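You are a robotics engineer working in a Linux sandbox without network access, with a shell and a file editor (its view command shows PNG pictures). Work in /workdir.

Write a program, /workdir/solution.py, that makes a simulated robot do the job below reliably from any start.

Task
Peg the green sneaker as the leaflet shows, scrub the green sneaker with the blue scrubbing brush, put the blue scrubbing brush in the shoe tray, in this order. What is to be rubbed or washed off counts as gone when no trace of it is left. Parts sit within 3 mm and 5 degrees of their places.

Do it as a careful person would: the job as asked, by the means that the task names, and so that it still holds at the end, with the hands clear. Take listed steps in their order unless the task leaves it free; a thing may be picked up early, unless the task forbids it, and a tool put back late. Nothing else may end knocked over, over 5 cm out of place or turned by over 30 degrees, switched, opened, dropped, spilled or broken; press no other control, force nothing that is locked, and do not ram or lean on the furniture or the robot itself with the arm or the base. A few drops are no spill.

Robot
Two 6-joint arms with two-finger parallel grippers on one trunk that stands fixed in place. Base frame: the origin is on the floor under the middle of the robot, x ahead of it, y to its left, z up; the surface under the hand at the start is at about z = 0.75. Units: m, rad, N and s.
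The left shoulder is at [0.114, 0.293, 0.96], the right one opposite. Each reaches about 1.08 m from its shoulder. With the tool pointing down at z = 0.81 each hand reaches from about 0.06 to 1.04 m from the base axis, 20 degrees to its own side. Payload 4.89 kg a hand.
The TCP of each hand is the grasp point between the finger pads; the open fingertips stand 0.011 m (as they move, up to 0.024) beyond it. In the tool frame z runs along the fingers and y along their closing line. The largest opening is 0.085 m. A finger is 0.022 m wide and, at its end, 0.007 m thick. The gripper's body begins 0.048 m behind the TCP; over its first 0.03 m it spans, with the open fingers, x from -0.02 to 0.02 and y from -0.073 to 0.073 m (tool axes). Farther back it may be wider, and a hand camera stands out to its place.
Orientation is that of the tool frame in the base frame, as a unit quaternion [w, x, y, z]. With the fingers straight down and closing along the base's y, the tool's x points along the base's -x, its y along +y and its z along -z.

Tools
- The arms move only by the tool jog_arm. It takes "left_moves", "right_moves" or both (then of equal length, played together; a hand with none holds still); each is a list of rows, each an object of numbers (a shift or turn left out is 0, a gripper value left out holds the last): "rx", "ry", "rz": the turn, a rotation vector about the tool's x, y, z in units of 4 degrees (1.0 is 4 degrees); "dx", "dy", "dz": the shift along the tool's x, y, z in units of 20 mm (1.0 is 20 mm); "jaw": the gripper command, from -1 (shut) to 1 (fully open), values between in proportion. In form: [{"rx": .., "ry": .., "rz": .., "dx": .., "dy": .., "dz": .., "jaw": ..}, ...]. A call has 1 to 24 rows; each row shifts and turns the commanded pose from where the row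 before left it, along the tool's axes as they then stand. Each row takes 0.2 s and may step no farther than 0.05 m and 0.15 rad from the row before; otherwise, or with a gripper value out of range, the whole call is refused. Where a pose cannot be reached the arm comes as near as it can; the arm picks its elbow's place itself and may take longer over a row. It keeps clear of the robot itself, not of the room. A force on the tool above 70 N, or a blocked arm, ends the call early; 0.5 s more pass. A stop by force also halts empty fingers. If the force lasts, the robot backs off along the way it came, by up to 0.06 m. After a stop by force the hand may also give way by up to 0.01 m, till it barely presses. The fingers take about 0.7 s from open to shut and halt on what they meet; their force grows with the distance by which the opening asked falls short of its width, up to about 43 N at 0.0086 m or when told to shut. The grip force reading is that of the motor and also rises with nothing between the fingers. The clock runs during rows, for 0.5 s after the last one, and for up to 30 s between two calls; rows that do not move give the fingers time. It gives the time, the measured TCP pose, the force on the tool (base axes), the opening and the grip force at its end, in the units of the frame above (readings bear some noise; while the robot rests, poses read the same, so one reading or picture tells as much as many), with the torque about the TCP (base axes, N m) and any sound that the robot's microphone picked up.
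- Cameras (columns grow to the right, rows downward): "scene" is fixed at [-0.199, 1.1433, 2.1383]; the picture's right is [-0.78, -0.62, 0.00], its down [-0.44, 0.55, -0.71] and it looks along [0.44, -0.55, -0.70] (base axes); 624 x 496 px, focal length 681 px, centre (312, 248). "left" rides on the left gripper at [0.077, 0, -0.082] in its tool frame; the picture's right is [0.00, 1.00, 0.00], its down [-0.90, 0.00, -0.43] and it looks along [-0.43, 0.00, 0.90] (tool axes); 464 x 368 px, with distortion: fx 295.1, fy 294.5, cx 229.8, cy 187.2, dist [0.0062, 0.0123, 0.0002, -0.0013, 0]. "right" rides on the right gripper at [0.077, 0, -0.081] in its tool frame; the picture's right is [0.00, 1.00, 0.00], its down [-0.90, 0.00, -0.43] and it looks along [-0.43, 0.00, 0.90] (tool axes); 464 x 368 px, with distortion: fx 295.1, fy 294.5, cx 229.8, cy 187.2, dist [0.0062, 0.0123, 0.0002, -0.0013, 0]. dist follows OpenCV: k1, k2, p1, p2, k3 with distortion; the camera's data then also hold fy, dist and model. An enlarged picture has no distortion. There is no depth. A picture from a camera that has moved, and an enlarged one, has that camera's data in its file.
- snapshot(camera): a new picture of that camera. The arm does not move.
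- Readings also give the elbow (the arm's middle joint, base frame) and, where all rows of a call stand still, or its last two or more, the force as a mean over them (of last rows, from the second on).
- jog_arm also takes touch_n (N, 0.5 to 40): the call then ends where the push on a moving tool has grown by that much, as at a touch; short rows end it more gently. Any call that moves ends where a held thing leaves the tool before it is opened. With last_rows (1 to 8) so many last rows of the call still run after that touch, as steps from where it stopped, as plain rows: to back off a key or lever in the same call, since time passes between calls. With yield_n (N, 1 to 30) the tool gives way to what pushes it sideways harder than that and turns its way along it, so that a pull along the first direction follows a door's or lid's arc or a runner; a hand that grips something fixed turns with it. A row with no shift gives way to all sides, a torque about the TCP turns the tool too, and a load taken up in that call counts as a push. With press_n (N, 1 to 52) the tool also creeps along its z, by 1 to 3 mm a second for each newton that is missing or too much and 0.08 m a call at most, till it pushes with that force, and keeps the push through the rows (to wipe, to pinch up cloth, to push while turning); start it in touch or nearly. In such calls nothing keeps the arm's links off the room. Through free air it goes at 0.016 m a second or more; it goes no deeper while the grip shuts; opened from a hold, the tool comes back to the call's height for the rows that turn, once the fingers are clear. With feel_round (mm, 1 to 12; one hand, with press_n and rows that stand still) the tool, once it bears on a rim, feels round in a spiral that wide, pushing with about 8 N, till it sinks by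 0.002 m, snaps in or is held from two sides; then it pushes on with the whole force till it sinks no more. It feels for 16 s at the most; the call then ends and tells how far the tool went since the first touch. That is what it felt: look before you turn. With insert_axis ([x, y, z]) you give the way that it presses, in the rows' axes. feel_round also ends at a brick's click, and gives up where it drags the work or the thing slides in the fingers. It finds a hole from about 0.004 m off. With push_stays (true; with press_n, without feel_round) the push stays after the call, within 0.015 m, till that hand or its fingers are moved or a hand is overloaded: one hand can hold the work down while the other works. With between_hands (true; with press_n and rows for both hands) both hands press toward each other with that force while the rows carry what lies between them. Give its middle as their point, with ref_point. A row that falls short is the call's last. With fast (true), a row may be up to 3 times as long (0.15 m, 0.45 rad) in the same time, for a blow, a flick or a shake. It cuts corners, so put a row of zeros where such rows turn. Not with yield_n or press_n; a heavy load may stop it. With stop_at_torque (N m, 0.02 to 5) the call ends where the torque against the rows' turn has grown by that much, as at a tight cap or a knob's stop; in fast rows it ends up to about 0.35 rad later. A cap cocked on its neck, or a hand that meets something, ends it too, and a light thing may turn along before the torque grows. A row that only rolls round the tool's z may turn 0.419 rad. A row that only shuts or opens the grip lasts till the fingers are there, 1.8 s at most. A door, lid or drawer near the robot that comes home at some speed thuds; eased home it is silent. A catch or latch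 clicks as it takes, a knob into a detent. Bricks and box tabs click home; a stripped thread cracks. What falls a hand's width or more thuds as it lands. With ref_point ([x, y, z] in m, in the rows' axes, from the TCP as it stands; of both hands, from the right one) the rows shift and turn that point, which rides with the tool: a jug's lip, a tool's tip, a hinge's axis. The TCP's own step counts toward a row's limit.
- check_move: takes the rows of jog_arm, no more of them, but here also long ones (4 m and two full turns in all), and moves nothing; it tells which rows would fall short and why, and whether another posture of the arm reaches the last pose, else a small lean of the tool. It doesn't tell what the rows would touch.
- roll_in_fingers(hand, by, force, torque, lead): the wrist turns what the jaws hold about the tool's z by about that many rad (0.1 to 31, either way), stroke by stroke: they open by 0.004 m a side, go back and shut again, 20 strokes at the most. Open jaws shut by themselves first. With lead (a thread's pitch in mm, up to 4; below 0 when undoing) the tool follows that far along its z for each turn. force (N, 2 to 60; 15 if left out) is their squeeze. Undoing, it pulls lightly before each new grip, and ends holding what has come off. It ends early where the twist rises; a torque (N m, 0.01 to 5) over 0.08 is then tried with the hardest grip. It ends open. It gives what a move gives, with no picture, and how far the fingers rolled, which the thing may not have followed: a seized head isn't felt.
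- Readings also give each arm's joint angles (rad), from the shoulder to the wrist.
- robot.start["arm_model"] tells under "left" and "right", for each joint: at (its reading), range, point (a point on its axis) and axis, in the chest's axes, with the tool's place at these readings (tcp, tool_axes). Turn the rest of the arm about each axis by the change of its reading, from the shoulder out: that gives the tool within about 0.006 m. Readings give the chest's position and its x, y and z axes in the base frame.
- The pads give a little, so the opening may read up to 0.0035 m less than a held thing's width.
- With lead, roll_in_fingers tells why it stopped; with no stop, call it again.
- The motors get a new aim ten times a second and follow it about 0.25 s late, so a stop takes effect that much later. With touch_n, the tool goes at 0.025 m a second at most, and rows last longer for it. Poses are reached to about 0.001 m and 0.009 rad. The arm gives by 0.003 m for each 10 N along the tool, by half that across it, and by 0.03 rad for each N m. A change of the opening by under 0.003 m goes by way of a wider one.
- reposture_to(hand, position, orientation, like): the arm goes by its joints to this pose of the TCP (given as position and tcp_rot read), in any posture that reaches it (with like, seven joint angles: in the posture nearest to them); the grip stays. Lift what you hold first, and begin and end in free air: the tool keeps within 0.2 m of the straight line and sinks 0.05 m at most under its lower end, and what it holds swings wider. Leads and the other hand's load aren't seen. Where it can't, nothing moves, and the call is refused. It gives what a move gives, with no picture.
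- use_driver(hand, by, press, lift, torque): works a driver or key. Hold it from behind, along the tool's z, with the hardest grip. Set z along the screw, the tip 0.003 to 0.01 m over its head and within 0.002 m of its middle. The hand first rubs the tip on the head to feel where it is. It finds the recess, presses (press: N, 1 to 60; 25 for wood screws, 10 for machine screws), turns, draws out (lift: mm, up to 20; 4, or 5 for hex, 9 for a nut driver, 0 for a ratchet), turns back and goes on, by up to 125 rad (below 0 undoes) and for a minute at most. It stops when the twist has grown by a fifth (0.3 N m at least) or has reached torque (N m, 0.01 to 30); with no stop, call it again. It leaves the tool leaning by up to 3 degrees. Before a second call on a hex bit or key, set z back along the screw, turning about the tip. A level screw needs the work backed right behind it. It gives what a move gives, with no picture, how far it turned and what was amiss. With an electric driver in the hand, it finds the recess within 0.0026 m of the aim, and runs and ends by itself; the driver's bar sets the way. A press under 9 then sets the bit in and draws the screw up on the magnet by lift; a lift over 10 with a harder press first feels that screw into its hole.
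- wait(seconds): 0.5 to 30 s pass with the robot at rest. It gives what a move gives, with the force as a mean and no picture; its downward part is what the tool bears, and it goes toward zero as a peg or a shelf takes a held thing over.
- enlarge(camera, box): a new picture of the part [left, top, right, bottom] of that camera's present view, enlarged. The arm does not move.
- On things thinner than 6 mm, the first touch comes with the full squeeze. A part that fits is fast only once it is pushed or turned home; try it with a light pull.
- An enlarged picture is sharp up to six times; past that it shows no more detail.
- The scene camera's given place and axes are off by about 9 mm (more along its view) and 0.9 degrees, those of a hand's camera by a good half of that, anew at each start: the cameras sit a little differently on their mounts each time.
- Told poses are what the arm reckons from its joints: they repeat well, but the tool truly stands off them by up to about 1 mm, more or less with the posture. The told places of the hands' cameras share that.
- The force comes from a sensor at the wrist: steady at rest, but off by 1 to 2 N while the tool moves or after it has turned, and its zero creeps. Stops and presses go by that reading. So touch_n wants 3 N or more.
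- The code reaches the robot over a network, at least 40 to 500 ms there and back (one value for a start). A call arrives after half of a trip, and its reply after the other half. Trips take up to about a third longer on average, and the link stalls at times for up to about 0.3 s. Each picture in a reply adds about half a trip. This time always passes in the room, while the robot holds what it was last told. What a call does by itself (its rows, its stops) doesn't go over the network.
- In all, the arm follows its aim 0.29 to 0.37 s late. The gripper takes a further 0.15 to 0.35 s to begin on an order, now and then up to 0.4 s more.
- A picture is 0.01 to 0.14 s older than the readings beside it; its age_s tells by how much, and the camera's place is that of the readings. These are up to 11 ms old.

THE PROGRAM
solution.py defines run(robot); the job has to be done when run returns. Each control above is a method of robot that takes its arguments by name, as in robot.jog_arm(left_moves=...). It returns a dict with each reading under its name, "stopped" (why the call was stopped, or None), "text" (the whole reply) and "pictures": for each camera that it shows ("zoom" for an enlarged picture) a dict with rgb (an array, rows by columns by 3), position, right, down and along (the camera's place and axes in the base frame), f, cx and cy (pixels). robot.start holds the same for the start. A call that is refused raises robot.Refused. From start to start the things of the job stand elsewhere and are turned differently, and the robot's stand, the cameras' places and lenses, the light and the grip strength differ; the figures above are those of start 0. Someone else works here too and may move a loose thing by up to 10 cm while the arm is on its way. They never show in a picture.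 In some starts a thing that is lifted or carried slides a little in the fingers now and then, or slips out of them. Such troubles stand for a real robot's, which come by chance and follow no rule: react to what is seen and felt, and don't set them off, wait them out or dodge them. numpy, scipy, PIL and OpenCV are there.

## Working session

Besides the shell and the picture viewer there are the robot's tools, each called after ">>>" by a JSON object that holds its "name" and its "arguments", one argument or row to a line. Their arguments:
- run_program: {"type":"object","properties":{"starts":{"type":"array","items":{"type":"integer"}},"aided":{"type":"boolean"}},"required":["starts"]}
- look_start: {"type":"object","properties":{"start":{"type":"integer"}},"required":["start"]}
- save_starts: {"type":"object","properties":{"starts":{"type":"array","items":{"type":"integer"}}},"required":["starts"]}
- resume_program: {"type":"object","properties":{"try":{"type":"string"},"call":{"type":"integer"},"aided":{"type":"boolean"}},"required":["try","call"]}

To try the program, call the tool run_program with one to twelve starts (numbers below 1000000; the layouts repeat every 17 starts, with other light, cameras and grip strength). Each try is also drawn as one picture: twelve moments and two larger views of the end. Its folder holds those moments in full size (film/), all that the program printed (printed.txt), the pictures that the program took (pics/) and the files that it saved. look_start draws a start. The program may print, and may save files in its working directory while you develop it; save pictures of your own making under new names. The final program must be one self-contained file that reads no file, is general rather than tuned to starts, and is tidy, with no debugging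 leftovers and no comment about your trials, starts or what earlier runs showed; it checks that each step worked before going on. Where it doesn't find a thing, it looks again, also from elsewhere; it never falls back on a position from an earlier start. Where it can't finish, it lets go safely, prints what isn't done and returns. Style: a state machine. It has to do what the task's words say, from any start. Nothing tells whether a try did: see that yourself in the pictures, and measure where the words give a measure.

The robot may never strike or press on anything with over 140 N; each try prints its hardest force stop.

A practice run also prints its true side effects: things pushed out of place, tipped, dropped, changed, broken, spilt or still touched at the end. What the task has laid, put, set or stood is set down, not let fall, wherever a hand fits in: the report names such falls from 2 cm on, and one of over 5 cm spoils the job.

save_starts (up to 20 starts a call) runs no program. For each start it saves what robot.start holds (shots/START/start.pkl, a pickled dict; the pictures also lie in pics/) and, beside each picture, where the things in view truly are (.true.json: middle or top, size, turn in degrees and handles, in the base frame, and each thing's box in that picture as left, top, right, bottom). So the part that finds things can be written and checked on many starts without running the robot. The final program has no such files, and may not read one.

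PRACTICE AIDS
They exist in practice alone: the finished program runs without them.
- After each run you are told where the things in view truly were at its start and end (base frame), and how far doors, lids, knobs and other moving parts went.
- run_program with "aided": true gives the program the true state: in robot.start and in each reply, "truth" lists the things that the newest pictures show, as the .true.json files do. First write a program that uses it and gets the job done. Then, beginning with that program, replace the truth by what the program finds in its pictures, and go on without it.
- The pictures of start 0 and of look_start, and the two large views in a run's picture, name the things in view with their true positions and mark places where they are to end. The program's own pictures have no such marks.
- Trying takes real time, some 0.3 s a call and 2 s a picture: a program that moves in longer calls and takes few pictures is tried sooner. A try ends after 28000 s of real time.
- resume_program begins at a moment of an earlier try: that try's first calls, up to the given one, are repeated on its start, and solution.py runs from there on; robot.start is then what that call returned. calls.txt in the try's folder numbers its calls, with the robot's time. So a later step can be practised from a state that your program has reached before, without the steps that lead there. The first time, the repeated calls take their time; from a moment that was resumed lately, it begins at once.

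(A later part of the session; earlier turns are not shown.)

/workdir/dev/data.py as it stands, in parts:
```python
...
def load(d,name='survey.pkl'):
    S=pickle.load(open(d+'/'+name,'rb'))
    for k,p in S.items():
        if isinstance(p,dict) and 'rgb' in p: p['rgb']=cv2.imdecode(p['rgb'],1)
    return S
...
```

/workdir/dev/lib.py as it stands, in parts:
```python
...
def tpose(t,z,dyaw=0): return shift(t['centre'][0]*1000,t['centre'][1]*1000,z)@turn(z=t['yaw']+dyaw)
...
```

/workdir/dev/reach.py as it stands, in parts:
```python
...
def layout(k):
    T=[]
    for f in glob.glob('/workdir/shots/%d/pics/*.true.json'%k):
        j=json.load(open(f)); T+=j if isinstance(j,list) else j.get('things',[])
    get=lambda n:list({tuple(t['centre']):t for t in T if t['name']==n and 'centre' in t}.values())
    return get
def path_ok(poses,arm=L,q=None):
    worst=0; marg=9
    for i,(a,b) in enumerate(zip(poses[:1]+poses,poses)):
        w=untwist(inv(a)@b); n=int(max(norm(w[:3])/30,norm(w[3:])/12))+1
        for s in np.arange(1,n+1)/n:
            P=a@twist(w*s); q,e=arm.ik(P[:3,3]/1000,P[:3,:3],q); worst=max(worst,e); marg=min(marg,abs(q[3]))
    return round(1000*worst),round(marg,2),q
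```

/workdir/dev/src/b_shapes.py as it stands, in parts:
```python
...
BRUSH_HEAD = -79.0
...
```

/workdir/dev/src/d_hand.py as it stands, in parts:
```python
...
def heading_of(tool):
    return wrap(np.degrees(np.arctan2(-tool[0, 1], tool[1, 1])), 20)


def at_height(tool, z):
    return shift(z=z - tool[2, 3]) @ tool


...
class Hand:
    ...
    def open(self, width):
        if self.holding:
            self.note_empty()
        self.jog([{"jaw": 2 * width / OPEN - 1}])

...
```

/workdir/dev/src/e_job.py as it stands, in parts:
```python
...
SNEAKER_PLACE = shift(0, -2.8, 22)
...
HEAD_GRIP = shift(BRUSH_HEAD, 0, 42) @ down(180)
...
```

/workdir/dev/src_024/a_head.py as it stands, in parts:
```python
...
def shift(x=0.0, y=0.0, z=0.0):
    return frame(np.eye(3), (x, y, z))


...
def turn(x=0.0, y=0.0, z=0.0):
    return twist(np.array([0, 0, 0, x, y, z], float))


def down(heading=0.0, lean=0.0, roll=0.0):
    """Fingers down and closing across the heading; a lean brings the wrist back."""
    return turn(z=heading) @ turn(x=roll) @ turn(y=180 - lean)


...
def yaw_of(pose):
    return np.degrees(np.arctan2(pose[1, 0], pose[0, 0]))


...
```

```bash
cd /workdir/dev; cat reach.py; cat hook.py; cat lg; ls /workdir/runs/029_start36
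```

```text
from lib import *
exec(open('src/e_job.py').read())
import json
from kin import Arm
ST=pickle.load(open('/workdir/shots/0/start.pkl','rb')); L=Arm(ST,'left'); R=Arm(ST,'right')
def layout(k):
    T=[]
    for f in glob.glob('/workdir/shots/%d/pics/*.true.json'%k):
        j=json.load(open(f)); T+=j if isinstance(j,list) else j.get('things',[])
    get=lambda n:list({tuple(t['centre']):t for t in T if t['name']==n and 'centre' in t}.values())
    return get
def path_ok(poses,arm=L,q=None):
    worst=0; marg=9
    for i,(a,b) in enumerate(zip(poses[:1]+poses,poses)):
        w=untwist(inv(a)@b); n=int(max(norm(w[:3])/30,norm(w[3:])/12))+1
        for s in np.arange(1,n+1)/n:
            P=a@twist(w*s); q,e=arm.ik(P[:3,3]/1000,P[:3,:3],q); worst=max(worst,e); marg=min(marg,abs(q[3]))
    return round(1000*worst),round(marg,2),q


# ======== development hook ========
import pickle, time, sys, traceback
_ZOOM=True
_LOG=open('log.txt','w',buffering=1); _S=dict(n=0,t=0,pic=0,truth=[]); _NAMES=('rest bar','holding peg','green sneaker','blue scrubbing brush','scrubbing cradle','shoe tray')
np.set_printoptions(precision=1,suppress=True,linewidth=200)
def _log(*a): print('%4d %6.1f'%(_S['n'],_S['t']),*a,file=_LOG)
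def _pp(P): return '(%.1f %.1f %.1f | yaw %.1f tilt %.1f)'%(*P[:3,3],yaw_of(P),tilt_of(P))
def _sn(shape):
    for k,v in globals().items():
        if isinstance(v,Shape) and v.lines is shape.lines and v.bodies is shape.bodies: return k
    return '?'
class _Robot:
    def __init__(s,r): s._r=r; s.start=r.start; s.Refused=r.Refused
    def __getattr__(s,name):
        f=getattr(s._r,name)
        def call(**kw):
            key=next((k for k in kw if k.endswith('_moves')),None)
            if name=='jog_arm' and _S.get('drop') is not None and len(kw)==1 and getattr(_S['job'],key[:-6]).holding and 'dx' in kw[key][0]:
                if _S['drop']<len(kw[key]):
                    H=getattr(_S['job'],key[:-6]); k=_S['drop']; _S['drop']=None; rows=[dict(x) for x in kw[key][:k+4]]; rows[k]['jaw']=min(1,2*(H.gap+16)/85-1)
                    _log('FORCED DROP'); call(**{key:rows}); return call(**{key:[{'jaw':-1.0}]})
                _S['drop']-=len(kw[key])
            r=f(**kw); _S['n']+=1; _S['t']=r.get('t',_S['t'])
            if name in('jog_arm','wait'):
                h='left' if 'left_moves' in kw else 'right'; rows=kw.get(h+'_moves',[]); o={k:(np.round(v,2).tolist() if isinstance(v,list) else v) for k,v in kw.items() if 'moves' not in k}
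                known={'stopped','text','t','pictures','truth','chest position','chest axes'}
                extra={k:v for k,v in r.items() if k not in known and not k.startswith(('left','right'))}
                _log('   jog',h[0],len(rows),o or '',rows[0].get('jaw','') if rows else '',np.array(r[h+'_position'])*1000,'F',r[h+'_contact_force'],'M',r[h+'_moment'],'gap',r[h+'_finger_gap'],r[h+'_grip_force'],(r['stopped'] or '')[11:].replace('hand): the force on the tool changed by as much as was asked','touch')[:70].split('; the comm')[0],{k:str(v)[:60] for k,v in extra.items() if 'row' not in str(v)} or '')
            elif name=='check_move': _log('   check',r['text'][:60])
            else:
                t=r.get('truth',[]); t=t.get('things',t) if isinstance(t,dict) else t; _S['truth']=[x for x in t if x['name'] in _NAMES and 'centre' in x]
                p=dict(list(r['pictures'].values())[0]); p['rgb']=cv2.imencode('.png',p['rgb'])[1]; _S['last']=p
                if name=='enlarge': pickle.dump(dict(pic=p,truth=_S['truth'],corr=_S['corr'],mount=_S['mount'],gap=_S['gap']),open('z%04d.pkl'%_S['n'],'wb'))
                _log('  ',name,'; '.join('%s %s %s/%s'%(x['name'].split()[-1],[round(1000*c) for c in x['centre']],x.get('yaw'),x.get('tilt')) for x in _S['truth']))
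            return r
        return call
_look=Hand.look
def _look2(s,*a,**k):
    v=_look(s,*a,**k); _S.update(corr=s.correction,mount=s.mount,gap=s.gap)
    pickle.dump(dict(pic=_S['last'],truth=_S['truth'],corr=s.correction,mount=s.mount,gap=s.gap,side=s.side),open('v%04d.pkl'%_S['n'],'wb'))
    if _S.get('state')=='inspect' and _ZOOM:
        sn=_S['job'].sneaker; x=min((-85,75),key=lambda x:apart(sn@shift(x),s.pose)); u,w=v.project(apply(sn,(x*1.15,-12,85)))
        s.robot.enlarge(camera='left',box=[int(k) for k in (max(u-90,0),max(w-72,0),min(u+90,464),min(w+72,368))])
    return v
Hand.look=_look2
_fit=fit; _S['quiet']=0
def fit(views,shape,start,*a,**k):
    p,q=_fit(views,shape,start,*a,**k)
    _S.setdefault('fits',[]).append((_S['n'],_sn(shape),start,p,q))
    if not _S['quiet'] or q>=0.5 and _S['quiet']==1: _log('     fit',_sn(shape),_pp(p),'q %.2f'%q,'d',untwist(inv(start)@p))
    return p,q
_da=detect_askew
def detect_askew(*a,**k):
    _S['quiet']=2; t=time.process_time(); r=_da(*a,**k); _S['quiet']=0; _log('     askew',len(r),'%.1fs'%(time.process_time()-t)); return r
_detect=detect
def detect(*a,**k):
    _S['quiet']=1; r=_detect(*a,**k); _S['quiet']=0; _log('     detect',_sn(a[1]),len(r)); return r
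_ih=Job.in_hand
def _ih2(s,shape,*a,**k):
    _S['quiet']=2; n=len(_S.setdefault('fits',[])); g0=s.grip
    try: res=_ih(s,shape,*a,**k)
    finally: _S['quiet']=0; q=max([f[4] for f in _S['fits'][n:]]+[0])
    _log('     in_hand',_sn(shape),_pp(s.left.pose@inv(s.grip)),'q %.2f of %d'%(q,len(_S['fits'])-n),'slid',untwist(g0@inv(s.grip)))
    return res
Job.in_hand=_ih2
_sl=suds_left
def suds_left(views,sn):
    r=_sl(views,sn); _log('     SUDS',{k:round(float(v),3) for k,v in r.items()},_pp(sn),'in cradle',untwist(inv(_S['job'].cradle)@sn)); return r
_bu=bristles_up
def bristles_up(*a):
    r=_bu(*a); _log('     bristles_up',r); return r
def _wrap(name):
    f=getattr(Job,name)
    def g(s):
        d={k:v for k,v in s.__dict__.items() if k not in('left','right','robot','troubles') and not callable(v)}
        for h in('left','right'): d[h]={k:v for k,v in getattr(s,h).__dict__.items() if k!='robot'}
        d['lanes']=[tuple(l) for l in d['lanes']]
        pickle.dump((name,d),open('state%04d.pkl'%_S['n'],'wb')); _log('STATE',name)
        pickle.dump(_S.get('fits',[]),open('fits.pkl','wb'))
        _S['job']=s; _S['drop']=None; _S['state']=name
        for st,vis,lo,hi in _DROPS:
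            if st==name and s.visits[name]==vis: _S['drop']=int(_S['rng'].integers(lo,hi))
        try: return f(s)
        except Setback as e: _log('SETBACK',e); raise
    setattr(Job,name,g)
for _n in _STATES: _wrap(_n)
def run(robot):
    r=_Robot(robot); _S['rng']=np.random.default_rng(int(robot.start['pictures']['left']['rgb'].sum())+_SEED if robot.start.get('pictures') else _SEED)
    if _RESUME:
        name,d=pickle.loads(bytes.fromhex(_RESUME)); _S['n']=_CALL
        job=Job.__new__(Job)
        for h in('left','right'):
            H=Hand.__new__(Hand); H.__dict__.update(d.pop(h)); H.robot=r; d[h]=H
        r0=type('R',(),{})(); job.__dict__.update(d); 
        job.visits[name]-=1; job.troubles=(Setback,r.Refused)
        for k,v in _DEFAULTS.items(): job.__dict__.setdefault(k,v)
        job.survey=lambda: _JUMP or name
    else: job=Job(r)
    for k in _STOP: setattr(job,k,lambda:'done')
    try: job.run()
    except Exception: _log(traceback.format_exc()); raise
    finally: pickle.dump(_S.get('fits',[]),open('fits.pkl','wb')); _log('END')
#!/bin/bash
# lg RUN [from-call] [to-call] : compact log
awk -v a=${2:-0} -v b=${3:-99999} '$1>=a && $1<=b' /workdir/runs/$1/log.txt | grep -v "snapshot\|enlarge\|detect\|   check" | awk '!(/ fit / && /q 0\.[0-4]/ && 0)' | sed 's/  */ /g; s/, /,/g' | cut -c1-${W:-190}
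calls.txt
film
film.png
fits.pkl
log.txt
pics
printed.txt
solution.py
state0000.pkl
state0017.pkl
state0019.pkl
state0028.pkl
state0036.pkl
state0038.pkl
state0048.pkl
state0050.pkl
state0062.pkl
state0071.pkl
state0080.pkl
state0082.pkl
state0084.pkl
state0090.pkl
state0104.pkl
state0106.pkl
state0108.pkl
state0122.pkl
state0134.pkl
state0136.pkl
state0149.pkl
state0160.pkl
state0162.pkl
state0174.pkl
state0185.pkl
state0187.pkl
state0207.pkl
state0222.pkl
state0226.pkl
state0236.pkl
state0248.pkl
state0252.pkl
state0259.pkl
v0003.pkl
v0005.pkl
v0007.pkl
v0009.pkl
v0011.pkl
v0013.pkl
v0015.pkl
v0017.pkl
v0019.pkl
v0021.pkl
v0024.pkl
v0030.pkl
v0038.pkl
v0040.pkl
v0043.pkl
v0050.pkl
v0052.pkl
v0055.pkl
v0064.pkl
v0067.pkl
v0073.pkl
v0082.pkl
v0084.pkl
v0087.pkl
v0092.pkl
v0094.pkl
v0096.pkl
v0098.pkl
v0100.pkl
v0106.pkl
v0108.pkl
v0111.pkl
v0117.pkl
v0125.pkl
v0131.pkl
v0136.pkl
v0139.pkl
v0144.pkl
v0152.pkl
v0157.pkl
v0162.pkl
v0165.pkl
v0169.pkl
v0177.pkl
v0182.pkl
v0187.pkl
v0189.pkl
v0191.pkl
v0193.pkl
v0195.pkl
v0197.pkl
v0199.pkl
v0201.pkl
v0204.pkl
v0213.pkl
v0240.pkl
v0242.pkl
```

```bash
cd /workdir/dev; cat kin.py; cat _r2.py | head -40; sed -n 220,228p /workdir/runs/029_start36/calls.txt | cut -c1-250; python - <<'E'
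import pickle
ST=pickle.load(open('/workdir/shots/0/start.pkl','rb'))
for j in ST['arm_model']['left']['joints'] if 'joints' in ST['arm_model']['left'] else [ST['arm_model']['left']]: print(j)
E
```

```text
import numpy as np, pickle
from scipy.spatial.transform import Rotation as Rot
from xlib import down
class Arm:
    def __init__(s,start,h):
        m=start['arm_model'][h]; s.at=np.array(m['at']); s.rng=np.array(m['range']); s.pt=np.array(m['point'])+start['chest position']; s.ax=np.array(m['axis'])
        s.tcp=np.array(m['tcp'])+start['chest position']; s.R=np.array(m['tool_axes']).T; s.J=[0,1,3,4,5,6]
    def fk(s,q):
        R=np.eye(3); t=np.zeros(3); P=[];A=[]
        for j in s.J:
            P.append(R@s.pt[j]+t); A.append(R@s.ax[j])
            Rj=Rot.from_rotvec(s.ax[j]*(q[j]-s.at[j])).as_matrix()
            t=R@(s.pt[j]-Rj@s.pt[j])+t; R=R@Rj
        return R@s.tcp+t,R@s.R,np.array(P),np.array(A)
    def ik(s,p,R,q=None,it=60):
        q=s.at.copy() if q is None else q.copy()
        for i in range(it):
            pp,RR,P,A=s.fk(q); e=np.r_[p-pp,0.3*Rot.from_matrix(R@RR.T).as_rotvec()]
            if np.linalg.norm(e)<1e-4: break
            J=np.r_[np.cross(A,pp-P).T,0.3*A.T]
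            dq=J.T@np.linalg.solve(J@J.T+1e-4*np.eye(6),e); dq*=min(1,0.3/np.abs(dq).max())
            q[s.J]+=dq; q=np.clip(q,s.rng[:,0],s.rng[:,1])
        return q,np.linalg.norm(e)
if __name__=='__main__':
    st=pickle.load(open('/workdir/shots/0/start.pkl','rb'))
    np.set_printoptions(precision=2,suppress=True,linewidth=150)
    L=Arm(st,'left')
    for p in [(0.937,0.005,0.83),(0.937,0.005,0.90),(0.885,0.07,0.77),(0.885,0.07,0.85),(0.937,0.285,0.9),(0.61,-0.2,0.9),(0.63,-0.2,0.98),(0.71,-0.04,0.98)]:
        for pitch in (0,10,20,30):
            az=np.degrees(np.arctan2(p[1]-0.42,p[0]-0.06))
            q,e=L.ik(np.array(p),down(0,pitch)); q2,e2=L.ik(np.array(p),down(az,pitch)); print(p,pitch,q,round(e,4),'| radial',q2[3].round(2),round(e2,4))
from reach import *
print(np.round(L.ax,2).tolist())
for k in range(17):
    g=layout(k); c=g('scrubbing cradle'); P=g('holding peg')
    C=tpose(c[0],750); P=sorted([tpose(p,776) for p in P],key=lambda p:-apart(p,SHOULDER)); out=[]
    for name,peg in zip(('heel','toe','lace'),P):

      out.append(name)
      h=turn(z=np.degrees(np.arctan2(*(peg-SHOULDER)[1::-1,3])))
      for lean in (8,14,20,26):
        G=peg_grip(46 if name=='lace' else 34,lean)
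        a=path_ok([shift(15,0,z)@spot(peg)@h@G for z in (55,0)])
        by,aside,side=PEG_ROUTES[name]; place=C@PEG_PLACES[name]@turn(z=side); beside=C@shift(*aside,48)@inv(C)@place
        s=shift(-50,0,48)@spot(peg)@h@G
        r=path_ok([s,spot(C@shift(*by,71))@h@G,beside@G,place@G,shift(z=75)@place@G]); out.append('%.2f/%.2f'%(a[1],r[1]))
    print(k,C[:2,3],*out)
220 340.1 s jog_arm
221 341.9 s jog_arm
222 344.8 s jog_arm
223 346.7 s jog_arm
224 347.6 s jog_arm
225 348.5 s jog_arm
226 349.4 s jog_arm
227 350.3 s jog_arm
228 351.2 s jog_arm
{'at': [-0.40247, -0.21817, 0.0, 1.74236, 1.52367, 1.57097, -0.4023], 'range': [[-2.96706, 2.96706], [-1.65806, 1.95477], [0.0, 0.0], [0.03491, 2.86234], [-1.15192, 4.76475], [-2.96706, 2.96706], [-3.05433, 3.05433]], 'point': [[0.06, 0.42, 0.0], [0.1141, 0.293, 0.0], [0.1141, 0.293, 0.0], [-0.0219, 0.3775, 0.4149], [0.3384, 0.5309, 0.4332], [0.3881, 0.4141, 0.4332], [0.4801, 0.4532, 0.3332]], 'axis': [[0.0, 0.0, -1.0], [-0.3917, 0.9201, 0.0], [0.0, 0.0, 0.0], [-0.3917, 0.9201, 0.0], [0.3917, -0.9201, 0.0], [0.9201, 0.3917, -0.0005], [0.0005, 0.0001, 1.0]], 'slides': [False, False, False, False, False, False, False], 'tcp': [0.48, 0.4532, 0.1911], 'tool_axes': [[-1.0, -0.0001, 0.0005], [-0.0001, 1.0, -0.0001], [-0.0005, -0.0001, -1.0]]}
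```

```bash
cd /workdir/dev; for r in 029_start20 029_start43; do echo $r; ./st $r; grep -h "SUDS" /workdir/runs/$r/log.txt | cut -c1-220; done
```

```text
029_start20
0:survey 17:check_bars 19:take_bar 28:set_bar 36:check_bars 38:take_bar 50:take_bar 59:set_bar 68:check_bars 70:check_sneaker 72:take_sneaker 78:lay_sneaker 92:check_sneaker 94:check_pegs 96:take_peg 108:set_peg 119:check_pegs 121:take_peg 133:set_peg 144:check_pegs 146:take_peg 158:set_peg 169:check_pegs 171:take_brush 191:hand_over 206:scrub 282:inspect 294:stow 300:check_tray 302:check_sneaker 304:take_sneaker 310:lay_sneaker 316:check_sneaker 318:check_pegs t=566.8
 294  517.4      SUDS {'forefoot': 0.042, 'heel': 0.073, 'collar': 0.043} (657.2 120.1 772.3 | yaw -92.4 tilt 0.3) in cradle [-1.9 -3.4 21.7 -0.4  0.2 -1.8]
029_start43
0:survey 19:check_bars 21:take_bar 30:set_bar 39:check_bars 41:take_bar 53:take_bar 62:set_bar 70:check_bars 72:check_sneaker 76:take_sneaker 82:lay_sneaker 96:check_sneaker 98:check_pegs 100:take_peg 112:set_peg 124:check_pegs 126:take_peg 138:set_peg [139  SETBACK the left hand lost what it held] 142:check_pegs 144:retrieve_peg 161:retrieve_peg 168:stand_peg 186:take_peg 198:set_peg 209:check_pegs 211:take_peg 223:set_peg 234:check_pegs 236:take_brush 256:hand_over 271:scrub 347:inspect 359:stow 365:check_tray 367:check_sneaker 369:check_pegs t=745.2
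 359  718.5      SUDS {'forefoot': 0.031, 'heel': 0.05, 'collar': 0.039} (546.1 167.6 771.6 | yaw -91.4 tilt 0.5) in cradle [-1.3 -4.  21.7 -0.6 -0.1 -1.4]
```

```bash
cd /workdir/dev; cat > _r3.py <<'E'
from reach import *
def on(S,st,lift=0,stroke=(0,0),extra=np.eye(4)):
    x,y,z,t,l,off=st
    head=S@shift(x,y,z)@turn(y=t)@turn(x=-l)@turn(z=-90)@extra
    return head@shift(stroke[0]-BRUSH_HEAD,-stroke[1]-off,lift)@HEAD_GRIP
np.set_printoptions(precision=2,suppress=True,linewidth=170)
if __name__=='__main__':
  for k in range(17):
    g=layout(k); C=tpose(g('scrubbing cradle')[0],750); S=C@SNEAKER_PLACE; out=[]
    for t in (28,22,16,10):
        st=(119,-40,93,t,3,-14)
        P=[shift(600,-50,1030)@down(),at_height(on(S,st,25),950),on(S,st,25),on(S,st,0)]
        e,m,q=path_ok(P); out.append('%d:%d/%.2f'%(t,e,m))
    print(k,C[:2,3].round(),round(yaw_of(C)),*out,q, round(heading_of(P[-1])))
E
python _r3.py
```

```text
0 [615. 115.] -90 28:0/0.98 22:0/1.09 16:0/1.18 10:0/1.18 [0.56 0.61 0.   1.36 1.83 1.69 0.57] 0
1 [597. 117.] -90 28:0/1.04 22:0/1.15 16:0/1.18 10:0/1.18 [0.57 0.58 0.   1.41 1.85 1.69 0.58] 0
2 [656. -26.] -92 28:854/0.03 22:68/0.03 16:0/0.42 10:0/0.64 [0.68 0.94 0.   0.76 1.56 1.68 0.66] -2
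3 [660. 119.] -90 28:0/0.83 22:0/0.95 16:0/1.06 10:0/1.15 [0.52 0.69 0.   1.23 1.79 1.7  0.53] 0
4 [565.  15.] -90 28:0/0.69 22:0/0.85 16:0/0.99 10:0/1.11 [0.71 0.7  0.   1.2  1.75 1.67 0.72] 0
5 [565.  15.] -90 28:0/0.69 22:0/0.85 16:0/0.99 10:0/1.11 [0.71 0.7  0.   1.2  1.75 1.67 0.72] 0
6 [615. -35.] -90 28:214/0.03 22:0/0.24 16:0/0.55 10:0/0.74 [0.72 0.89 0.   0.85 1.59 1.67 0.73] 0
7 [615.  65.] -90 28:0/0.77 22:0/0.90 16:0/1.02 10:0/1.13 [0.62 0.69 0.   1.22 1.77 1.68 0.63] 0
8 [615.  65.] -90 28:0/0.77 22:0/0.90 16:0/1.02 10:0/1.13 [0.62 0.69 0.   1.22 1.77 1.68 0.63] 0
9 [551. 167.] -90 28:0/1.18 22:0/1.18 16:0/1.18 10:0/1.18 [0.54 0.44 0.   1.64 1.94 1.69 0.55] 0
10 [665.  15.] -90 28:110/0.03 22:0/0.36 16:0/0.60 10:0/0.77 [0.63 0.88 0.   0.88 1.61 1.68 0.64] 0
11 [588.  75.] -90 28:0/0.91 22:0/1.03 16:0/1.14 10:0/1.18 [0.63 0.63 0.   1.32 1.81 1.68 0.64] 0
12 [557. 119.] -88 28:0/1.13 22:0/1.18 16:0/1.18 10:0/1.18 [0.6  0.53 0.   1.5  1.88 1.68 0.64] 2
13 [615.  15.] -90 28:0/0.45 22:0/0.66 16:0/0.82 10:0/0.96 [0.67 0.79 0.   1.05 1.69 1.67 0.68] 0
14 [592.  16.] -90 28:0/0.58 22:0/0.76 16:0/0.91 10:0/1.04 [0.69 0.74 0.   1.13 1.72 1.67 0.7 ] 0
15 [665. 165.] -90 28:0/0.99 22:0/1.09 16:0/1.17 10:0/1.18 [0.46 0.63 0.   1.33 1.84 1.7  0.48] 0
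16 [614. 117.] -90 28:0/0.99 22:0/1.10 16:0/1.18 10:0/1.18 [0.56 0.61 0.   1.36 1.83 1.69 0.57] 0
```

```bash
cd /workdir/dev; cat src/b_shapes.py; ls x; python - <<'E'
import numpy as np
for f in ('shoe_h.npz','shoe2.npz'):
    d=np.load('/workdir/dev/'+f); print(f,{k:d[k].shape for k in d})
E
```

```text
# ---------------------------------------------------------------- what the things look like

# A tint weighs the square roots of red, green and blue so that an edge of the thing reads about 1.
GREEN, RED, BLUE = (-8, 8, 0), (5, -5, 0), (-4, 0, 4)
YELLOW, PALE_BLUE = (1.5, 3, -4.5), (-2, 0, 5)
LIGHT, DARK = (2, 2, 2), (-2.5, -1.5, -0.5)

# lines: edges on the surface, with the tint on their left as seen from above;
# bodies: convex parts whose outline shows; probes: pairs of points, the first richer in the tint;
# base: the height at which it lies; cell, yaws: the search's grid; step: the edges' sampling;
# need: the share of edges that must be found; plain: points of one colour; slack: how far a fit may
# leave its start, as shifts and turns in the thing's axes. A thing's origin is under its middle.
Shape = namedtuple("Shape", "lines bodies probes base cell yaws step need plain slack",
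                   defaults=[None, (30, 30, 1, 0.3, 0.3, 15)])


def dot_probes(x, y, z, radius, tint):
    return [((x, y, z), tuple(point), tint) for point in ring(x, y, z, radius, 4)[:4]]


def side_probes(lines, margin, step):
    probes = []
    for line, tint in lines:
        path = resample(line, step)
        for a, b in zip(path, path[1:]):
            middle = np.r_[(a + b)[:2] / 2, 10 * np.round((a + b)[2] / 20)]
            left = np.cross((0, 0, 1), b - a) * margin / norm((b - a)[:2])
            probes.append((middle + left, middle - left, tint))
    return probes


def rim_lines(length, width, z):
    """The straight parts of a tray's outer edge."""
    x, y = length / 2, width / 2
    return [(np.array(line) * (side, side, 1), LIGHT) for side in (1, -1)
            for line in ([(18 - x, -y, z), (x - 18, -y, z)], [(x, 18 - y, z), (x, y - 18, z)])]


# The cradle: x runs from heel to toe, y away from the fence.
SOCKETS = {"heel": (-163.0, -22.8), "toe": (163.7, -55.0), "lace": (4.4, 44.8)}
SOCKET_TOP = 23.0
FENCE = box((-133.7, 133.7), (-99.7, -90.5), (4.5, 59))
CRADLE = Shape(
    lines=rim_lines(390.3, 230.7, 22.3) + [(ring(x, y, SOCKET_TOP, 5.8), DARK) for x, y in SOCKETS.values()] * 2,
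    bodies=[(FENCE, BLUE)],
    probes=[((x, -96, 55), (x, -96 + side, 55), BLUE) for x in (-125, -60, 60, 125) for side in (-45, 45)]
    + [((x, -96, 55), (1.3 * x, -96, 55), BLUE) for x in (-128, 128, -122, 122)]
    + side_probes(rim_lines(390, 230, 20), 7, 70),
    base=TABLE, cell=4, yaws=np.arange(-180, 180, 3), step=4, need=0.52)

# A bar lies along x and has a hole near each end.
BAR = Shape(
    lines=[(ring(x, 0, 18.4, 3.5), DARK) for x in (-55, 55)] * 4,
    bodies=[(box((-83, 83), (-15, 15), (0, 18)), DARK)],
    probes=[probe for x in (-55, 55) for probe in dot_probes(x, 0, 18, 9, DARK)] * 2
    + [((x, 0, 18), (x, side, 18), DARK) for x in (-70, -20, 20, 70) for side in (-24, 24)],
    base=TABLE + 4, cell=1.5, yaws=np.arange(0, 180, 2), step=6, need=0.6,
    plain=box((-75, -68, *range(-42, 43, 7), 68, 75), (-9, 0, 9), (18,)),
    slack=(30, 30, 4, 0.3, 0.3, 15))
BAR_ON_EDGE = Shape(
    lines=[], bodies=[(box((-83, 83), (-9, 9), (0, 30)), DARK)],
    probes=[((x, 0, 30), (x, side, 30), DARK) for x in range(-72, 73, 36) for side in (-26, 26)]
    + [((x, 0, 30), (1.3 * x, 0, 30), DARK) for x in (-76, 76)] * 2,
    base=TABLE + 4, cell=2.5, yaws=np.arange(0, 180, 3), step=4, need=0.75,
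    plain=box(range(-66, 67, 6), (0,), (30,)))

# A peg's frame is at its shoulder, over the pin.
PEG_BODY = np.concatenate([ring(0, 0, z, radius, 24) for z, radius in ((1, 10.8), (67.5, 10.8), (70.5, 9))])
PEG = Shape(
    lines=[], bodies=[(PEG_BODY, YELLOW)],
    probes=[((0, 0, z), tuple(point), YELLOW) for z in (5, 35, 65) for point in ring(0, 0, z, 22, 4)[:4]]
    + [((0, 0, 65), (0, 0, 110), YELLOW), ((0, 0, 5), (0, 0, -45), YELLOW)] * 2,
    base=TABLE + 26, cell=3, yaws=[0], step=3, need=0.85)

PEG_LYING_DOWN = shift(35, 0, 11) @ turn(y=-90)   # its pin points along x
LYING_PEG = Shape(
    lines=[], bodies=[(apply(PEG_LYING_DOWN, PEG_BODY), YELLOW)],
    probes=[((x, 0, 20), (x, side, 20), YELLOW) for x in (-25, 0, 25) for side in (-19, 19)]
    + [((x, 0, 20), (1.6 * x, 0, 20), YELLOW) for x in (-28, 28)],
    base=TABLE + 2, cell=3, yaws=np.arange(0, 180, 10), step=3, need=0.6)

# The sneaker lies on its side: x runs to the toe, y from the sole to the collar.
SNEAKER_LINES = [
    ([(129.3, -62.7, 88), (119.3, -65.3, 95), (104.3, -68.7, 102), (79.3, -72.9, 107.5), (50, -75.3, 109),
      (19, -75.3, 104), (-21, -75.3, 92), (-61, -75.3, 84), (-101, -75.3, 80), (-121, -75.3, 74.5),
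      (-136, -75.3, 66)], RED),
    ([(-139, -52, 61), (-121, -52.3, 72), (-101, -52.2, 77), (-51, -52.1, 83)], GREEN),
    ([(-54.7, -45.5, 84.5), (-88.2, -20.7, 82), (-100.7, -13.9, 80.5), (-120.7, -4.9, 73.5),
      (-136.7, -2.8, 61.5)], GREEN),
    ([(-136, 12, 58), (-121, 12.5, 71), (-101, 10.6, 79), (-75.7, 10.9, 84), (-45.7, 17.5, 85),
      (-28.7, 13.6, 83.5), (-0.7, -3.6, 89), (17.6, -16.2, 95.5), (25.2, -25.5, 99.5), (21.4, -49.5, 101)], GREEN),
    ([(25, -52.5, 102), (59, -52.4, 106), (84.3, -48.9, 103.5), (104.3, -45.8, 98.5), (119.3, -42.4, 91)], GREEN),
    ([(-61.8, 77.5, 89), (-63.2, 68.9, 89.5), (-85.9, 62, 87.5), (-106.1, 52.4, 80.5)], GREEN)]
SNEAKER_OUTLINE = [(x, y, 65) for x, y in ((-146, -78), (-139, 57), (-45, 82), (-22, 73), (-22, 45), (35, 7),
                                           (142, -32), (148, -60), (70, -82), (-146, -78))]
SNEAKER = Shape(
    lines=SNEAKER_LINES, bodies=[],
    probes=side_probes(SNEAKER_LINES[1:], 7, 35)
    + [((x, y, 80), (-40, -8, 80), GREEN) for x, y in ((-50, 35), (-55, 60), (-75, 50))],
    base=TABLE + 4, cell=3, yaws=np.arange(-180, 180, 3), step=3, need=0.55)
# Lines over its green panels, clear of the scuffs, on which suds show; and one that they don't reach.
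PANELS = {
    "forefoot": [(29, -36, 102), (60, -41, 104), (90, -40, 100), (26, -47, 102), (55, -48, 105), (80, -46, 103),
                 (105, -42, 97), (126, -36, 86), (126, -30, 84), (119, -25, 86), (70, -24, 98), (38, -19, 98)],
    "heel": [(-54, -48, 84), (-100, -48, 78), (-120, -48, 73), (-134, -47, 65), (-115, -41, 75), (-76, -41, 83),
             (-92, -31, 81), (-120, -30, 74), (-135, -30, 65), (-134, -21, 66), (-105, -23, 79)],
    "collar": [(-104, 16, 78), (-118, 16, 73), (-128, 17, 65), (-127, 31, 66), (-112, 43, 77), (-84, 42, 86),
               (-84, 36, 86), (-112, 36, 77), (-122, 28, 71), (-115, 20, 75), (-82, 23, 84)]}
BARE_GREEN = [(-74, 32, 86), (-58, 50, 89)]

# The brush lies with its bristles up or down; x runs from the head to the tail.
BRUSH_SIDE = np.array([(-117.5, 0, 8), (-113, 12, 8), (-99, 22, 7), (-79, 24.5, 5), (-60, 20.3, 4), (-45, 11.3, 5),
                       (-20, 8.3, 6), (10, 9.6, 6), (40, 11, 6), (90, 7.6, 6), (112.5, 7.5, 6), (118, 0, 7)])
BRUSH_HEAD = -79.0
FLIP = shift(z=30) @ turn(x=180)


def brush_shape(side, tint, need):
    lines = [(side[::-1], tint), (side * (1, -1, 1), tint)]
    height = 10 * round(side[6, 2] / 10)
    probes = [((x, 0, height), (x, y, height), BLUE) for x in (-25, 15, 55) for y in (-20, 20)]
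    return Shape(lines=lines, bodies=[], probes=probes + side_probes(lines, 6, 35),
                 base=TABLE, cell=3, yaws=np.arange(-180, 180, 3), step=3, need=need)


BRUSH_UP = brush_shape(BRUSH_SIDE, PALE_BLUE, 0.68)
BRUSH_DOWN = brush_shape(apply(FLIP, BRUSH_SIDE * (1, -1, 1)), (-6, 0, 6), 0.6)

TRAY = Shape(
    lines=rim_lines(341, 211, 12.5), bodies=[], probes=side_probes(rim_lines(341, 211, 12.5), 8, 45),
    base=TABLE, cell=4, yaws=np.arange(0, 180, 3), step=6, need=0.55)


cap.py
shoe_h.npz {'G': (330, 196, 3), 'T': (330, 196, 3)}
shoe2.npz {'Z': (180, 310), 'T': (720, 1240, 3), 'Zr': (180, 310)}
```

```bash
cd /workdir/dev; cat src/c_vision.py; cat lib.py; cat build.py
```

```text
# ---------------------------------------------------------------- seeing

ASKEW = (30, 30, 15, 20, 15, 15)   # the slack of a fit to a thing that has fallen


def camera_pose(picture):
    axes = np.column_stack([picture[key] for key in ("right", "down", "along")])
    return frame(Rotation.from_matrix(axes).as_matrix(), 1000 * np.asarray(picture["position"]))


def finger_outlines(gap):
    """Convex bodies in the tool frame that cover the fingers and their links."""
    half = gap / 2
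    tip = np.interp(gap, (0, 45, 85), (24, 21, 10))
    finger = np.r_[box((-12, 12), (half - 1, half + 9), (tip,)),
                   box((-14, 14), (half - 1, half + 20), (tip - 42,))]
    links = np.r_[box((-16, 16), (half - 1, half + 34), (tip - 42,)), box((-21, 21), (0, 70), (-55,))]
    return [body * (1, side, 1) for body in (finger, links) for side in (1, -1)]


class View:
    """One picture of a hand camera, with what the fingers hide marked as unseen."""

    def __init__(self, picture, correction, mount, gap):
        self.told = camera_pose(picture)
        self.pose = self.told @ correction
        self.tool = self.told @ inv(mount)
        self.rgb = picture["rgb"]
        self.matrix = np.array([[picture["f"], 0, picture["cx"] - 0.5],
                                [0, picture.get("fy", picture["f"]), picture["cy"] - 0.5], [0, 0, 1]])
        self.dist = np.asarray(picture.get("dist", np.zeros(5)), float)
        self.free = np.full(self.rgb.shape[:2], 255, np.uint8)
        for body in finger_outlines(gap):
            pixels = self.project(apply(self.tool, body))
            cv2.fillConvexPoly(self.free, cv2.convexHull(pixels.astype(np.int32)), 0)
        self.image = cv2.GaussianBlur(np.sqrt(self.rgb.astype(np.float32) / 255), (0, 0), 0.7)
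        self.image[self.free == 0] = np.nan

    def depth(self, points):
        return np.maximum((points - self.pose[:3, 3]) @ self.pose[:3, 2], 5.0)

    def project(self, points):
        flat = (points - self.pose[:3, 3]) @ self.pose[:3, :2] / self.depth(points)[..., None]
        x, y = flat[..., 0], flat[..., 1]
        k1, k2, p1, p2 = self.dist[:4]
        r = np.minimum(x * x + y * y, 1.5)
        gain = 1 + k1 * r + k2 * r * r
        flat = np.stack([x * gain + 2 * p1 * x * y + p2 * (r + 2 * x * x),
                         y * gain + 2 * p2 * x * y + p1 * (r + 2 * y * y)], -1)
        return flat * np.diag(self.matrix)[:2] + self.matrix[:2, 2]

    def sample(self, pixels):
        """Colours at a 2-D array of pixels; NaN where nothing is seen."""
        return cv2.remap(self.image, pixels.astype(np.float32), None, cv2.INTER_LINEAR,
                         borderValue=(np.nan,) * 3)

    def colours(self, pose, points):
        return self.sample(self.project(apply(pose, points))[None])[0]


def calibrate(views):
    """The camera's true pose on its mount, from the features that pairs of views share."""
    sift = cv2.SIFT_create(contrastThreshold=0.015, enable_precise_upscale=True)
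    rays, marks = [], []
    for view in views:
        grey = cv2.createCLAHE(2.0, (4, 4)).apply(cv2.cvtColor(view.rgb, cv2.COLOR_RGB2GRAY))
        keys, mark = sift.detectAndCompute(grey, cv2.erode(view.free, np.ones((15, 15))))
        flat = cv2.undistortPoints(np.array([[key.pt] for key in keys]), view.matrix, view.dist)
        rays.append(np.c_[flat[:, 0], np.ones(len(keys))])
        marks.append(np.sqrt(mark / mark.sum(1, keepdims=True)))
    pairs = []
    for i, j in itertools.combinations(range(len(views)), 2):
        gap = np.sqrt(np.maximum(2 - 2 * marks[i] @ marks[j].T, 0))
        best, (first, second) = gap.argmin(1), np.sort(gap, 1)[:, :2].T
        good = np.flatnonzero((first < 0.8 * second) & (gap.argmin(0)[best] == np.arange(len(best))))
        pairs += [np.r_[i, j, rays[i][k], rays[j][best[k]]] for k in good]
    pairs = np.array(pairs)
    told = np.array([view.told for view in views])

    def misses(step, pairs):
        """By how many pixels each pair of rays fails to meet, and how far off it does."""
        one, two = (told @ twist(step))[pairs[:, :2].astype(int).T]
        a = np.einsum("nij,nj->ni", one[:, :3, :3], pairs[:, 2:5] / norm(pairs[:, 2:5], axis=1)[:, None])
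        b = np.einsum("nij,nj->ni", two[:, :3, :3], pairs[:, 5:8] / norm(pairs[:, 5:8], axis=1)[:, None])
        base, normal = two[:, :3, 3] - one[:, :3, 3], np.cross(a, b)
        spread = np.hypot(norm(np.cross(base, a), axis=1), norm(np.cross(base, b), axis=1))
        reach = (np.cross(base, b) * normal).sum(1) / ((normal ** 2).sum(1) + 1e-12)
        return views[0].matrix[0, 0] * (base * normal).sum(1) / (spread + 1e-9), reach

    step = np.zeros(6)
    for limit, scale in ((15, 3), (4, 1), (1.5, 0.4)):
        miss, reach = misses(step, pairs)
        kept = pairs[(abs(miss) < limit) & (reach > 150) & (reach < 650)]
        _, group, size = np.unique(kept[:, :2] @ (100, 1), return_inverse=True, return_counts=True)
        weight = np.sqrt(np.minimum(1, 60 / size[group]))
        step = least_squares(
            lambda s: np.r_[weight * np.arcsinh(misses(s, kept)[0] / scale), s / (8, 8, 8, 1, 1, 1)], step).x
    return twist(step), len(kept)


def edge_samples(view, shape, pose):
    """Points on the shape's edges, the picture's directions across them, and their tints."""
    paths = [(resample(line, shape.step), tint) for line, tint in shape.lines]
    for body, tint in shape.bodies:
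        hull = cv2.convexHull(view.project(apply(pose, body)).astype(np.float32),
                              clockwise=True, returnPoints=False)[:, 0]
        paths.append((resample(body[np.r_[hull, hull[0]]], shape.step), tint))
    points = np.concatenate([(path[1:] + path[:-1]) / 2 for path, _ in paths])
    along = np.concatenate([np.diff(view.project(apply(pose, path)), axis=0) for path, _ in paths])
    tints = np.concatenate([np.tile(tint, (len(path) - 1, 1)) for path, tint in paths])
    return points, along[:, ::-1] * (1, -1) / (norm(along, axis=1)[:, None] + 1e-9), tints


def find_edges(view, shape, pose, reach):
    """For each sample in view: its point, normal, edge pixel, edge strength and pixels per mm."""
    points, normals, tints = edge_samples(view, shape, pose)
    pixels = view.project(apply(pose, points))
    scale = view.matrix[0, 0] / view.depth(apply(pose, points))
    span = np.maximum(reach * scale, 2.0)[:, None]
    width = np.maximum(0.7 * scale, 1.5)[:, None]
    offsets = span * np.linspace(-1, 1, 41)
    before, after = (view.sample(pixels[:, None] + (offsets + side)[..., None] * normals[:, None])
                     for side in (-width, width))
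    rise = np.einsum("nmc,nc->nm", after - before, tints)
    seen = np.isfinite(rise[:, 20])
    rise = np.fmax(rise, 0)
    near = (rise * np.exp(-0.7 * (offsets / span) ** 2)).argmax(1)
    peak = np.where(abs(np.arange(41) - near[:, None]) <= 1.5 * width / span * 20, rise, 0)
    strength = peak.max(1)
    peak = np.maximum(peak - 0.75 * strength[:, None], 0) + 1e-12
    found = pixels + normals * ((peak * offsets).sum(1) / peak.sum(1))[:, None]
    return [column[seen] for column in (points, normals, found, strength, scale)]


def fit(views, shape, start, slack=None, reach=6.0, in_view=0.4, pivot=shift()):
    """Refine a pose on the edges. Returns it and the share of edges that bear it out."""
    def moved(step):
        return start @ pivot @ twist(step) @ inv(pivot)

    def errors(step, edges):
        pose = moved(step)
        return np.concatenate([((view.project(apply(pose, points)) - found) * normals).sum(1)
                               / np.maximum(0.5 * scale, 0.7)
                               for view, (points, normals, found, _, scale) in zip(views, edges)])

    step = np.zeros(6)
    for span in np.geomspace(reach, 2.0, 8):
        edges = [find_edges(view, shape, moved(step), span) for view in views]
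        strength = np.concatenate([edge[3] for edge in edges])
        if len(strength) < 12:
            return start, 0.0
        for _ in range(3):
            error = errors(step, edges)
            slope = np.column_stack([errors(step + nudge, edges) - error for nudge in 0.01 * np.eye(6)]) / 0.01
            weight = np.clip(2 * strength - 0.3, 0, 1) / (1 + (error / (0.5 * span)) ** 2) ** 2
            prior = 4 / np.square(slack or shape.slack)
            step = step - np.linalg.solve(slope.T @ (weight[:, None] * slope) + np.diag(prior),
                                          slope.T @ (weight * error) + prior * step)
    pose = moved(step)
    total = sum(len(edge_samples(view, shape, pose)[0]) for view in views)
    borne = (strength > 0.25) & (abs(errors(step, edges)) < 2.0)
    return pose, borne.sum() / max(len(borne), in_view * total)


def search(view, shape, centre, span):
    """Rough poses, best first, at which the shape's probes respond within span of a place."""
    cell = shape.cell
    places = np.array([probe[:2] for probe in shape.probes], float)
    size = 2 * int(span / cell) + 1
    rim = int(norm(places[..., :2], axis=2).max() / cell) + 2
    axis = cell * (np.arange(size + 2 * rim) - size // 2 - rim)
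    layers = {}

    def layer(place, tint):
        key = (round(place[2]), tint)
        if key not in layers:
            grid = np.stack(np.meshgrid(axis, axis, [place[2]], indexing="ij"), -1)[:, :, 0]
            layers[key] = view.sample(view.project(grid + (*centre[:2, 3], shape.base))) @ np.float32(tint)
        i, j = rim + np.round(place[:2] / cell).astype(int)
        return layers[key][i:i + size, j:j + size]

    best, best_yaw = np.zeros((2, size, size), np.float32)
    for yaw in shape.yaws:
        score = sum(np.minimum(np.fmax(layer(inner, probe[2]) - layer(outer, probe[2]), 0), 0.7)
                    for (inner, outer), probe in zip(apply(turn(z=yaw), places), shape.probes))
        best_yaw[score > best] = yaw
        best = np.maximum(best, score)
    best = cv2.GaussianBlur(best, (0, 0), 0.7)
    around = cv2.dilate(best, np.ones((2 * int(8 / cell) + 1,) * 2))
    peaks = np.argwhere((best == around) & (best > 0.25 * len(places)))
    for i, j in sorted(peaks.tolist(), key=lambda peak: -best[tuple(peak)]):
        pose = shift(*centre[:2, 3] + axis[[rim + i, rim + j]], shape.base) @ turn(z=best_yaw[i, j])
        if is_plain(view, shape, pose):
            yield pose


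def is_plain(view, shape, pose):
    """Whether the part of a thing that has no marks shows none."""
    if shape.plain is None:
        return True
    colours = view.colours(pose, shape.plain)
    colours = colours[np.isfinite(colours[:, 0])]
    return len(colours) > 10 and np.percentile(abs(colours - np.median(colours, 0)).max(1), 85) < 0.06


def detect(view, shape, centre, span, count=4):
    """The poses of all things of a shape that the view shows near a place, best first."""
    found = []
    roughs = [level(centre, shape.base), *itertools.islice(search(view, shape, centre, span), count)]
    fits = [fit([view], shape, rough, reach=shape.cell + 5, in_view=0.8) for rough in roughs]
    for pose, share in sorted(fits, key=lambda entry: -entry[1]):
        if share >= shape.need and is_plain(view, shape, pose) and all(apart(pose, other) > 20 for other in found):
            found.append(pose)
    return found


def detect_askew(view, shapes, centre, span):
    """Shapes and rough poses of things that may lie propped on others, best first."""
    found = []
    for shape, lift in itertools.product(shapes, (0, 10, 20, 32)):
        for rough in itertools.islice(search(view, shape._replace(base=shape.base + lift), centre, span), 3):
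            pose, share = fit([view], shape, rough, ASKEW, shape.cell + 6, 0.8)
            if share >= 0.75 * shape.need and is_plain(view, shape, pose):
                found.append((share, shape, pose))
    return [entry[1:] for entry in sorted(found, key=lambda entry: -entry[0])]


def pin_contrast(views, peg):
    """How much the place of a lying peg's pin differs from what is beside it."""
    pin, beside = (box((41, 45, 49), y, (13,)) for y in ((-3, -1.5, 0, 1.5, 3), (-12, -10, 10, 12)))
    return np.nansum([abs(view.colours(peg, pin) - np.median(view.colours(peg, beside), 0)).mean()
                      for view in views])


def bristles_up(views, brush):
    """Whether the brush's head shows white rather than the blue of its handle."""
    head, handle = (np.nanmedian([view.colours(brush, box(x, (-3, 0, 3), (12,))) @ BLUE for view in views])
                    for x in (range(-95, -62, 4), range(-20, 60, 10)))
    return head < 0.6 * handle


def suds_left(views, sneaker):
    """For each panel, how much paler than bare green it is at its worst; a glint shows in one view only."""
    def paleness(line):
        colours = np.array([view.colours(sneaker, resample(line, 1)) for view in views])
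        pale = np.fmin.reduce((colours[..., 0] + colours[..., 2]) / (2 * colours[..., 1]))
        return np.convolve(np.nan_to_num(pale, nan=1.0), np.full(5, 0.2), "valid")

    return {name: paleness(line).max() - np.median(paleness(BARE_GREEN)) for name, line in PANELS.items()}


import sys; sys.path.insert(0,"/workdir/dev")
import glob,pickle,os,sys,time
exec(''.join(open(f).read() for f in sorted(glob.glob('/workdir/dev/src/[a-d]_*.py'))))
from data import load,SUR,mont,things
np.set_printoptions(precision=2,suppress=True,linewidth=170)
MOUNT=frame(np.array([[0,1,0],[-0.9028,0,-0.43],[-0.43,0,0.9028]]).T,(76.8,0,-82))
def mk(p,corr=np.eye(4),gap=85): return View(p,corr,MOUNT,gap)
def draw(view,shape,pose,im=None,sc=2,col=(255,0,255)):
    if im is None:
        im=view.rgb.copy(); c,_=cv2.findContours(255-view.free,cv2.RETR_LIST,cv2.CHAIN_APPROX_NONE); cv2.drawContours(im,c,-1,(255,0,0),1)
        im=cv2.resize(im,None,fx=sc,fy=sc,interpolation=cv2.INTER_CUBIC)
    if shape is not None:
      P,N,T=edge_samples(view,shape,pose)
      for u in view.project(apply(pose,P)): cv2.circle(im,tuple(((u+0.5)*sc-0.5).round().astype(int).tolist()),0 if sc<2 else 1,col,-1)
    return im
def tpose(t,z,dyaw=0): return shift(t['centre'][0]*1000,t['centre'][1]*1000,z)@turn(z=t['yaw']+dyaw)
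def cals():
    if os.path.exists('/workdir/dev/cal2.pkl'): return pickle.load(open('/workdir/dev/cal2.pkl','rb'))
    C={}
    for d in SUR:
        S=load(d); C[d]=dict(l=calibrate([mk(S[k]) for k in 'o0 o1 s0 s1 s2 s3 s4 s5 s6 s7 c0 c1 c2 r0 r2'.split()])[0],r=calibrate([mk(S['b%d'%k]) for k in range(6)])[0])
    pickle.dump(C,open('/workdir/dev/cal2.pkl','wb')); return C
def vload(run,n,pre='v'):
    d=pickle.load(open('/workdir/runs/%s/%s%04d.pkl'%(run,pre,n),'rb')); p=dict(d['pic']); p['rgb']=cv2.imdecode(p['rgb'],1); v=View(p,d['corr'],d['mount'],d['gap']); v.truth=d['truth']; v.gap=d['gap']; return v
def vfits(run,n): return [f for f in pickle.load(open('/workdir/runs/%s/fits.pkl'%run,'rb')) if f[0]==n]
def vshow(run,n,sc=1,qmin=0.0):
    v=vload(run,n); im=draw(v,None,None,sc=sc); F=vfits(run,n)
    for name in {f[1] for f in F}:
        best=max(f[4] for f in F if f[1]==name)
        for f in F:
            if f[1]==name and f[4]>=max(qmin,min(best,0.65)) and name!='?': draw(v,globals()[name],f[3],im,sc)
    cv2.putText(im,'%s %d'%(run[-7:],n),(3,12),0,0.45,(255,255,0)); return im
"""build.py [final] [resume=run:call] [stop=state,..] [jump=state]"""
import sys,glob,re
src=''.join(open(f).read() for f in sorted(glob.glob('/workdir/dev/src/*.py')))
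A=dict((a.split('=')+[''])[:2] for a in sys.argv[1:])
if 'final' not in A:
    if 'extra' in A: src+='\n'+open(A['extra']).read()
    job=src[src.index('    # -------- states'):]
    states=[n for n in re.findall(r'    def (\w+)\(self\):',job) if re.search(r'"%s"'%n,src)]
    blob,call='',0
    if 'resume' in A:
        run,call=A['resume'].split(':'); call=int(call); blob=open('/workdir/runs/%s/state%04d.pkl'%(run,call),'rb').read().hex()
    src+='\n_STATES=%r\n_RESUME=%r\n_CALL=%r\n_STOP=%r\n_JUMP=%r\n_DEFAULTS=%s\n'%(states,blob,call,[s for s in A.get('stop','').split(',') if s],A.get('jump'),A.get('defaults','{}'))+'_DROPS=%r\n_SEED=%s\n'%([(x.split(':')[0],*map(int,x.split(':')[1:])) for x in A.get('drops','').split(',') if x],A.get('seed',0))+open('/workdir/dev/hook.py').read()
    print(states)
open('/workdir/solution.py','w').write(src); compile(src,'solution.py','exec'); print(len(src.splitlines()),'lines')
```

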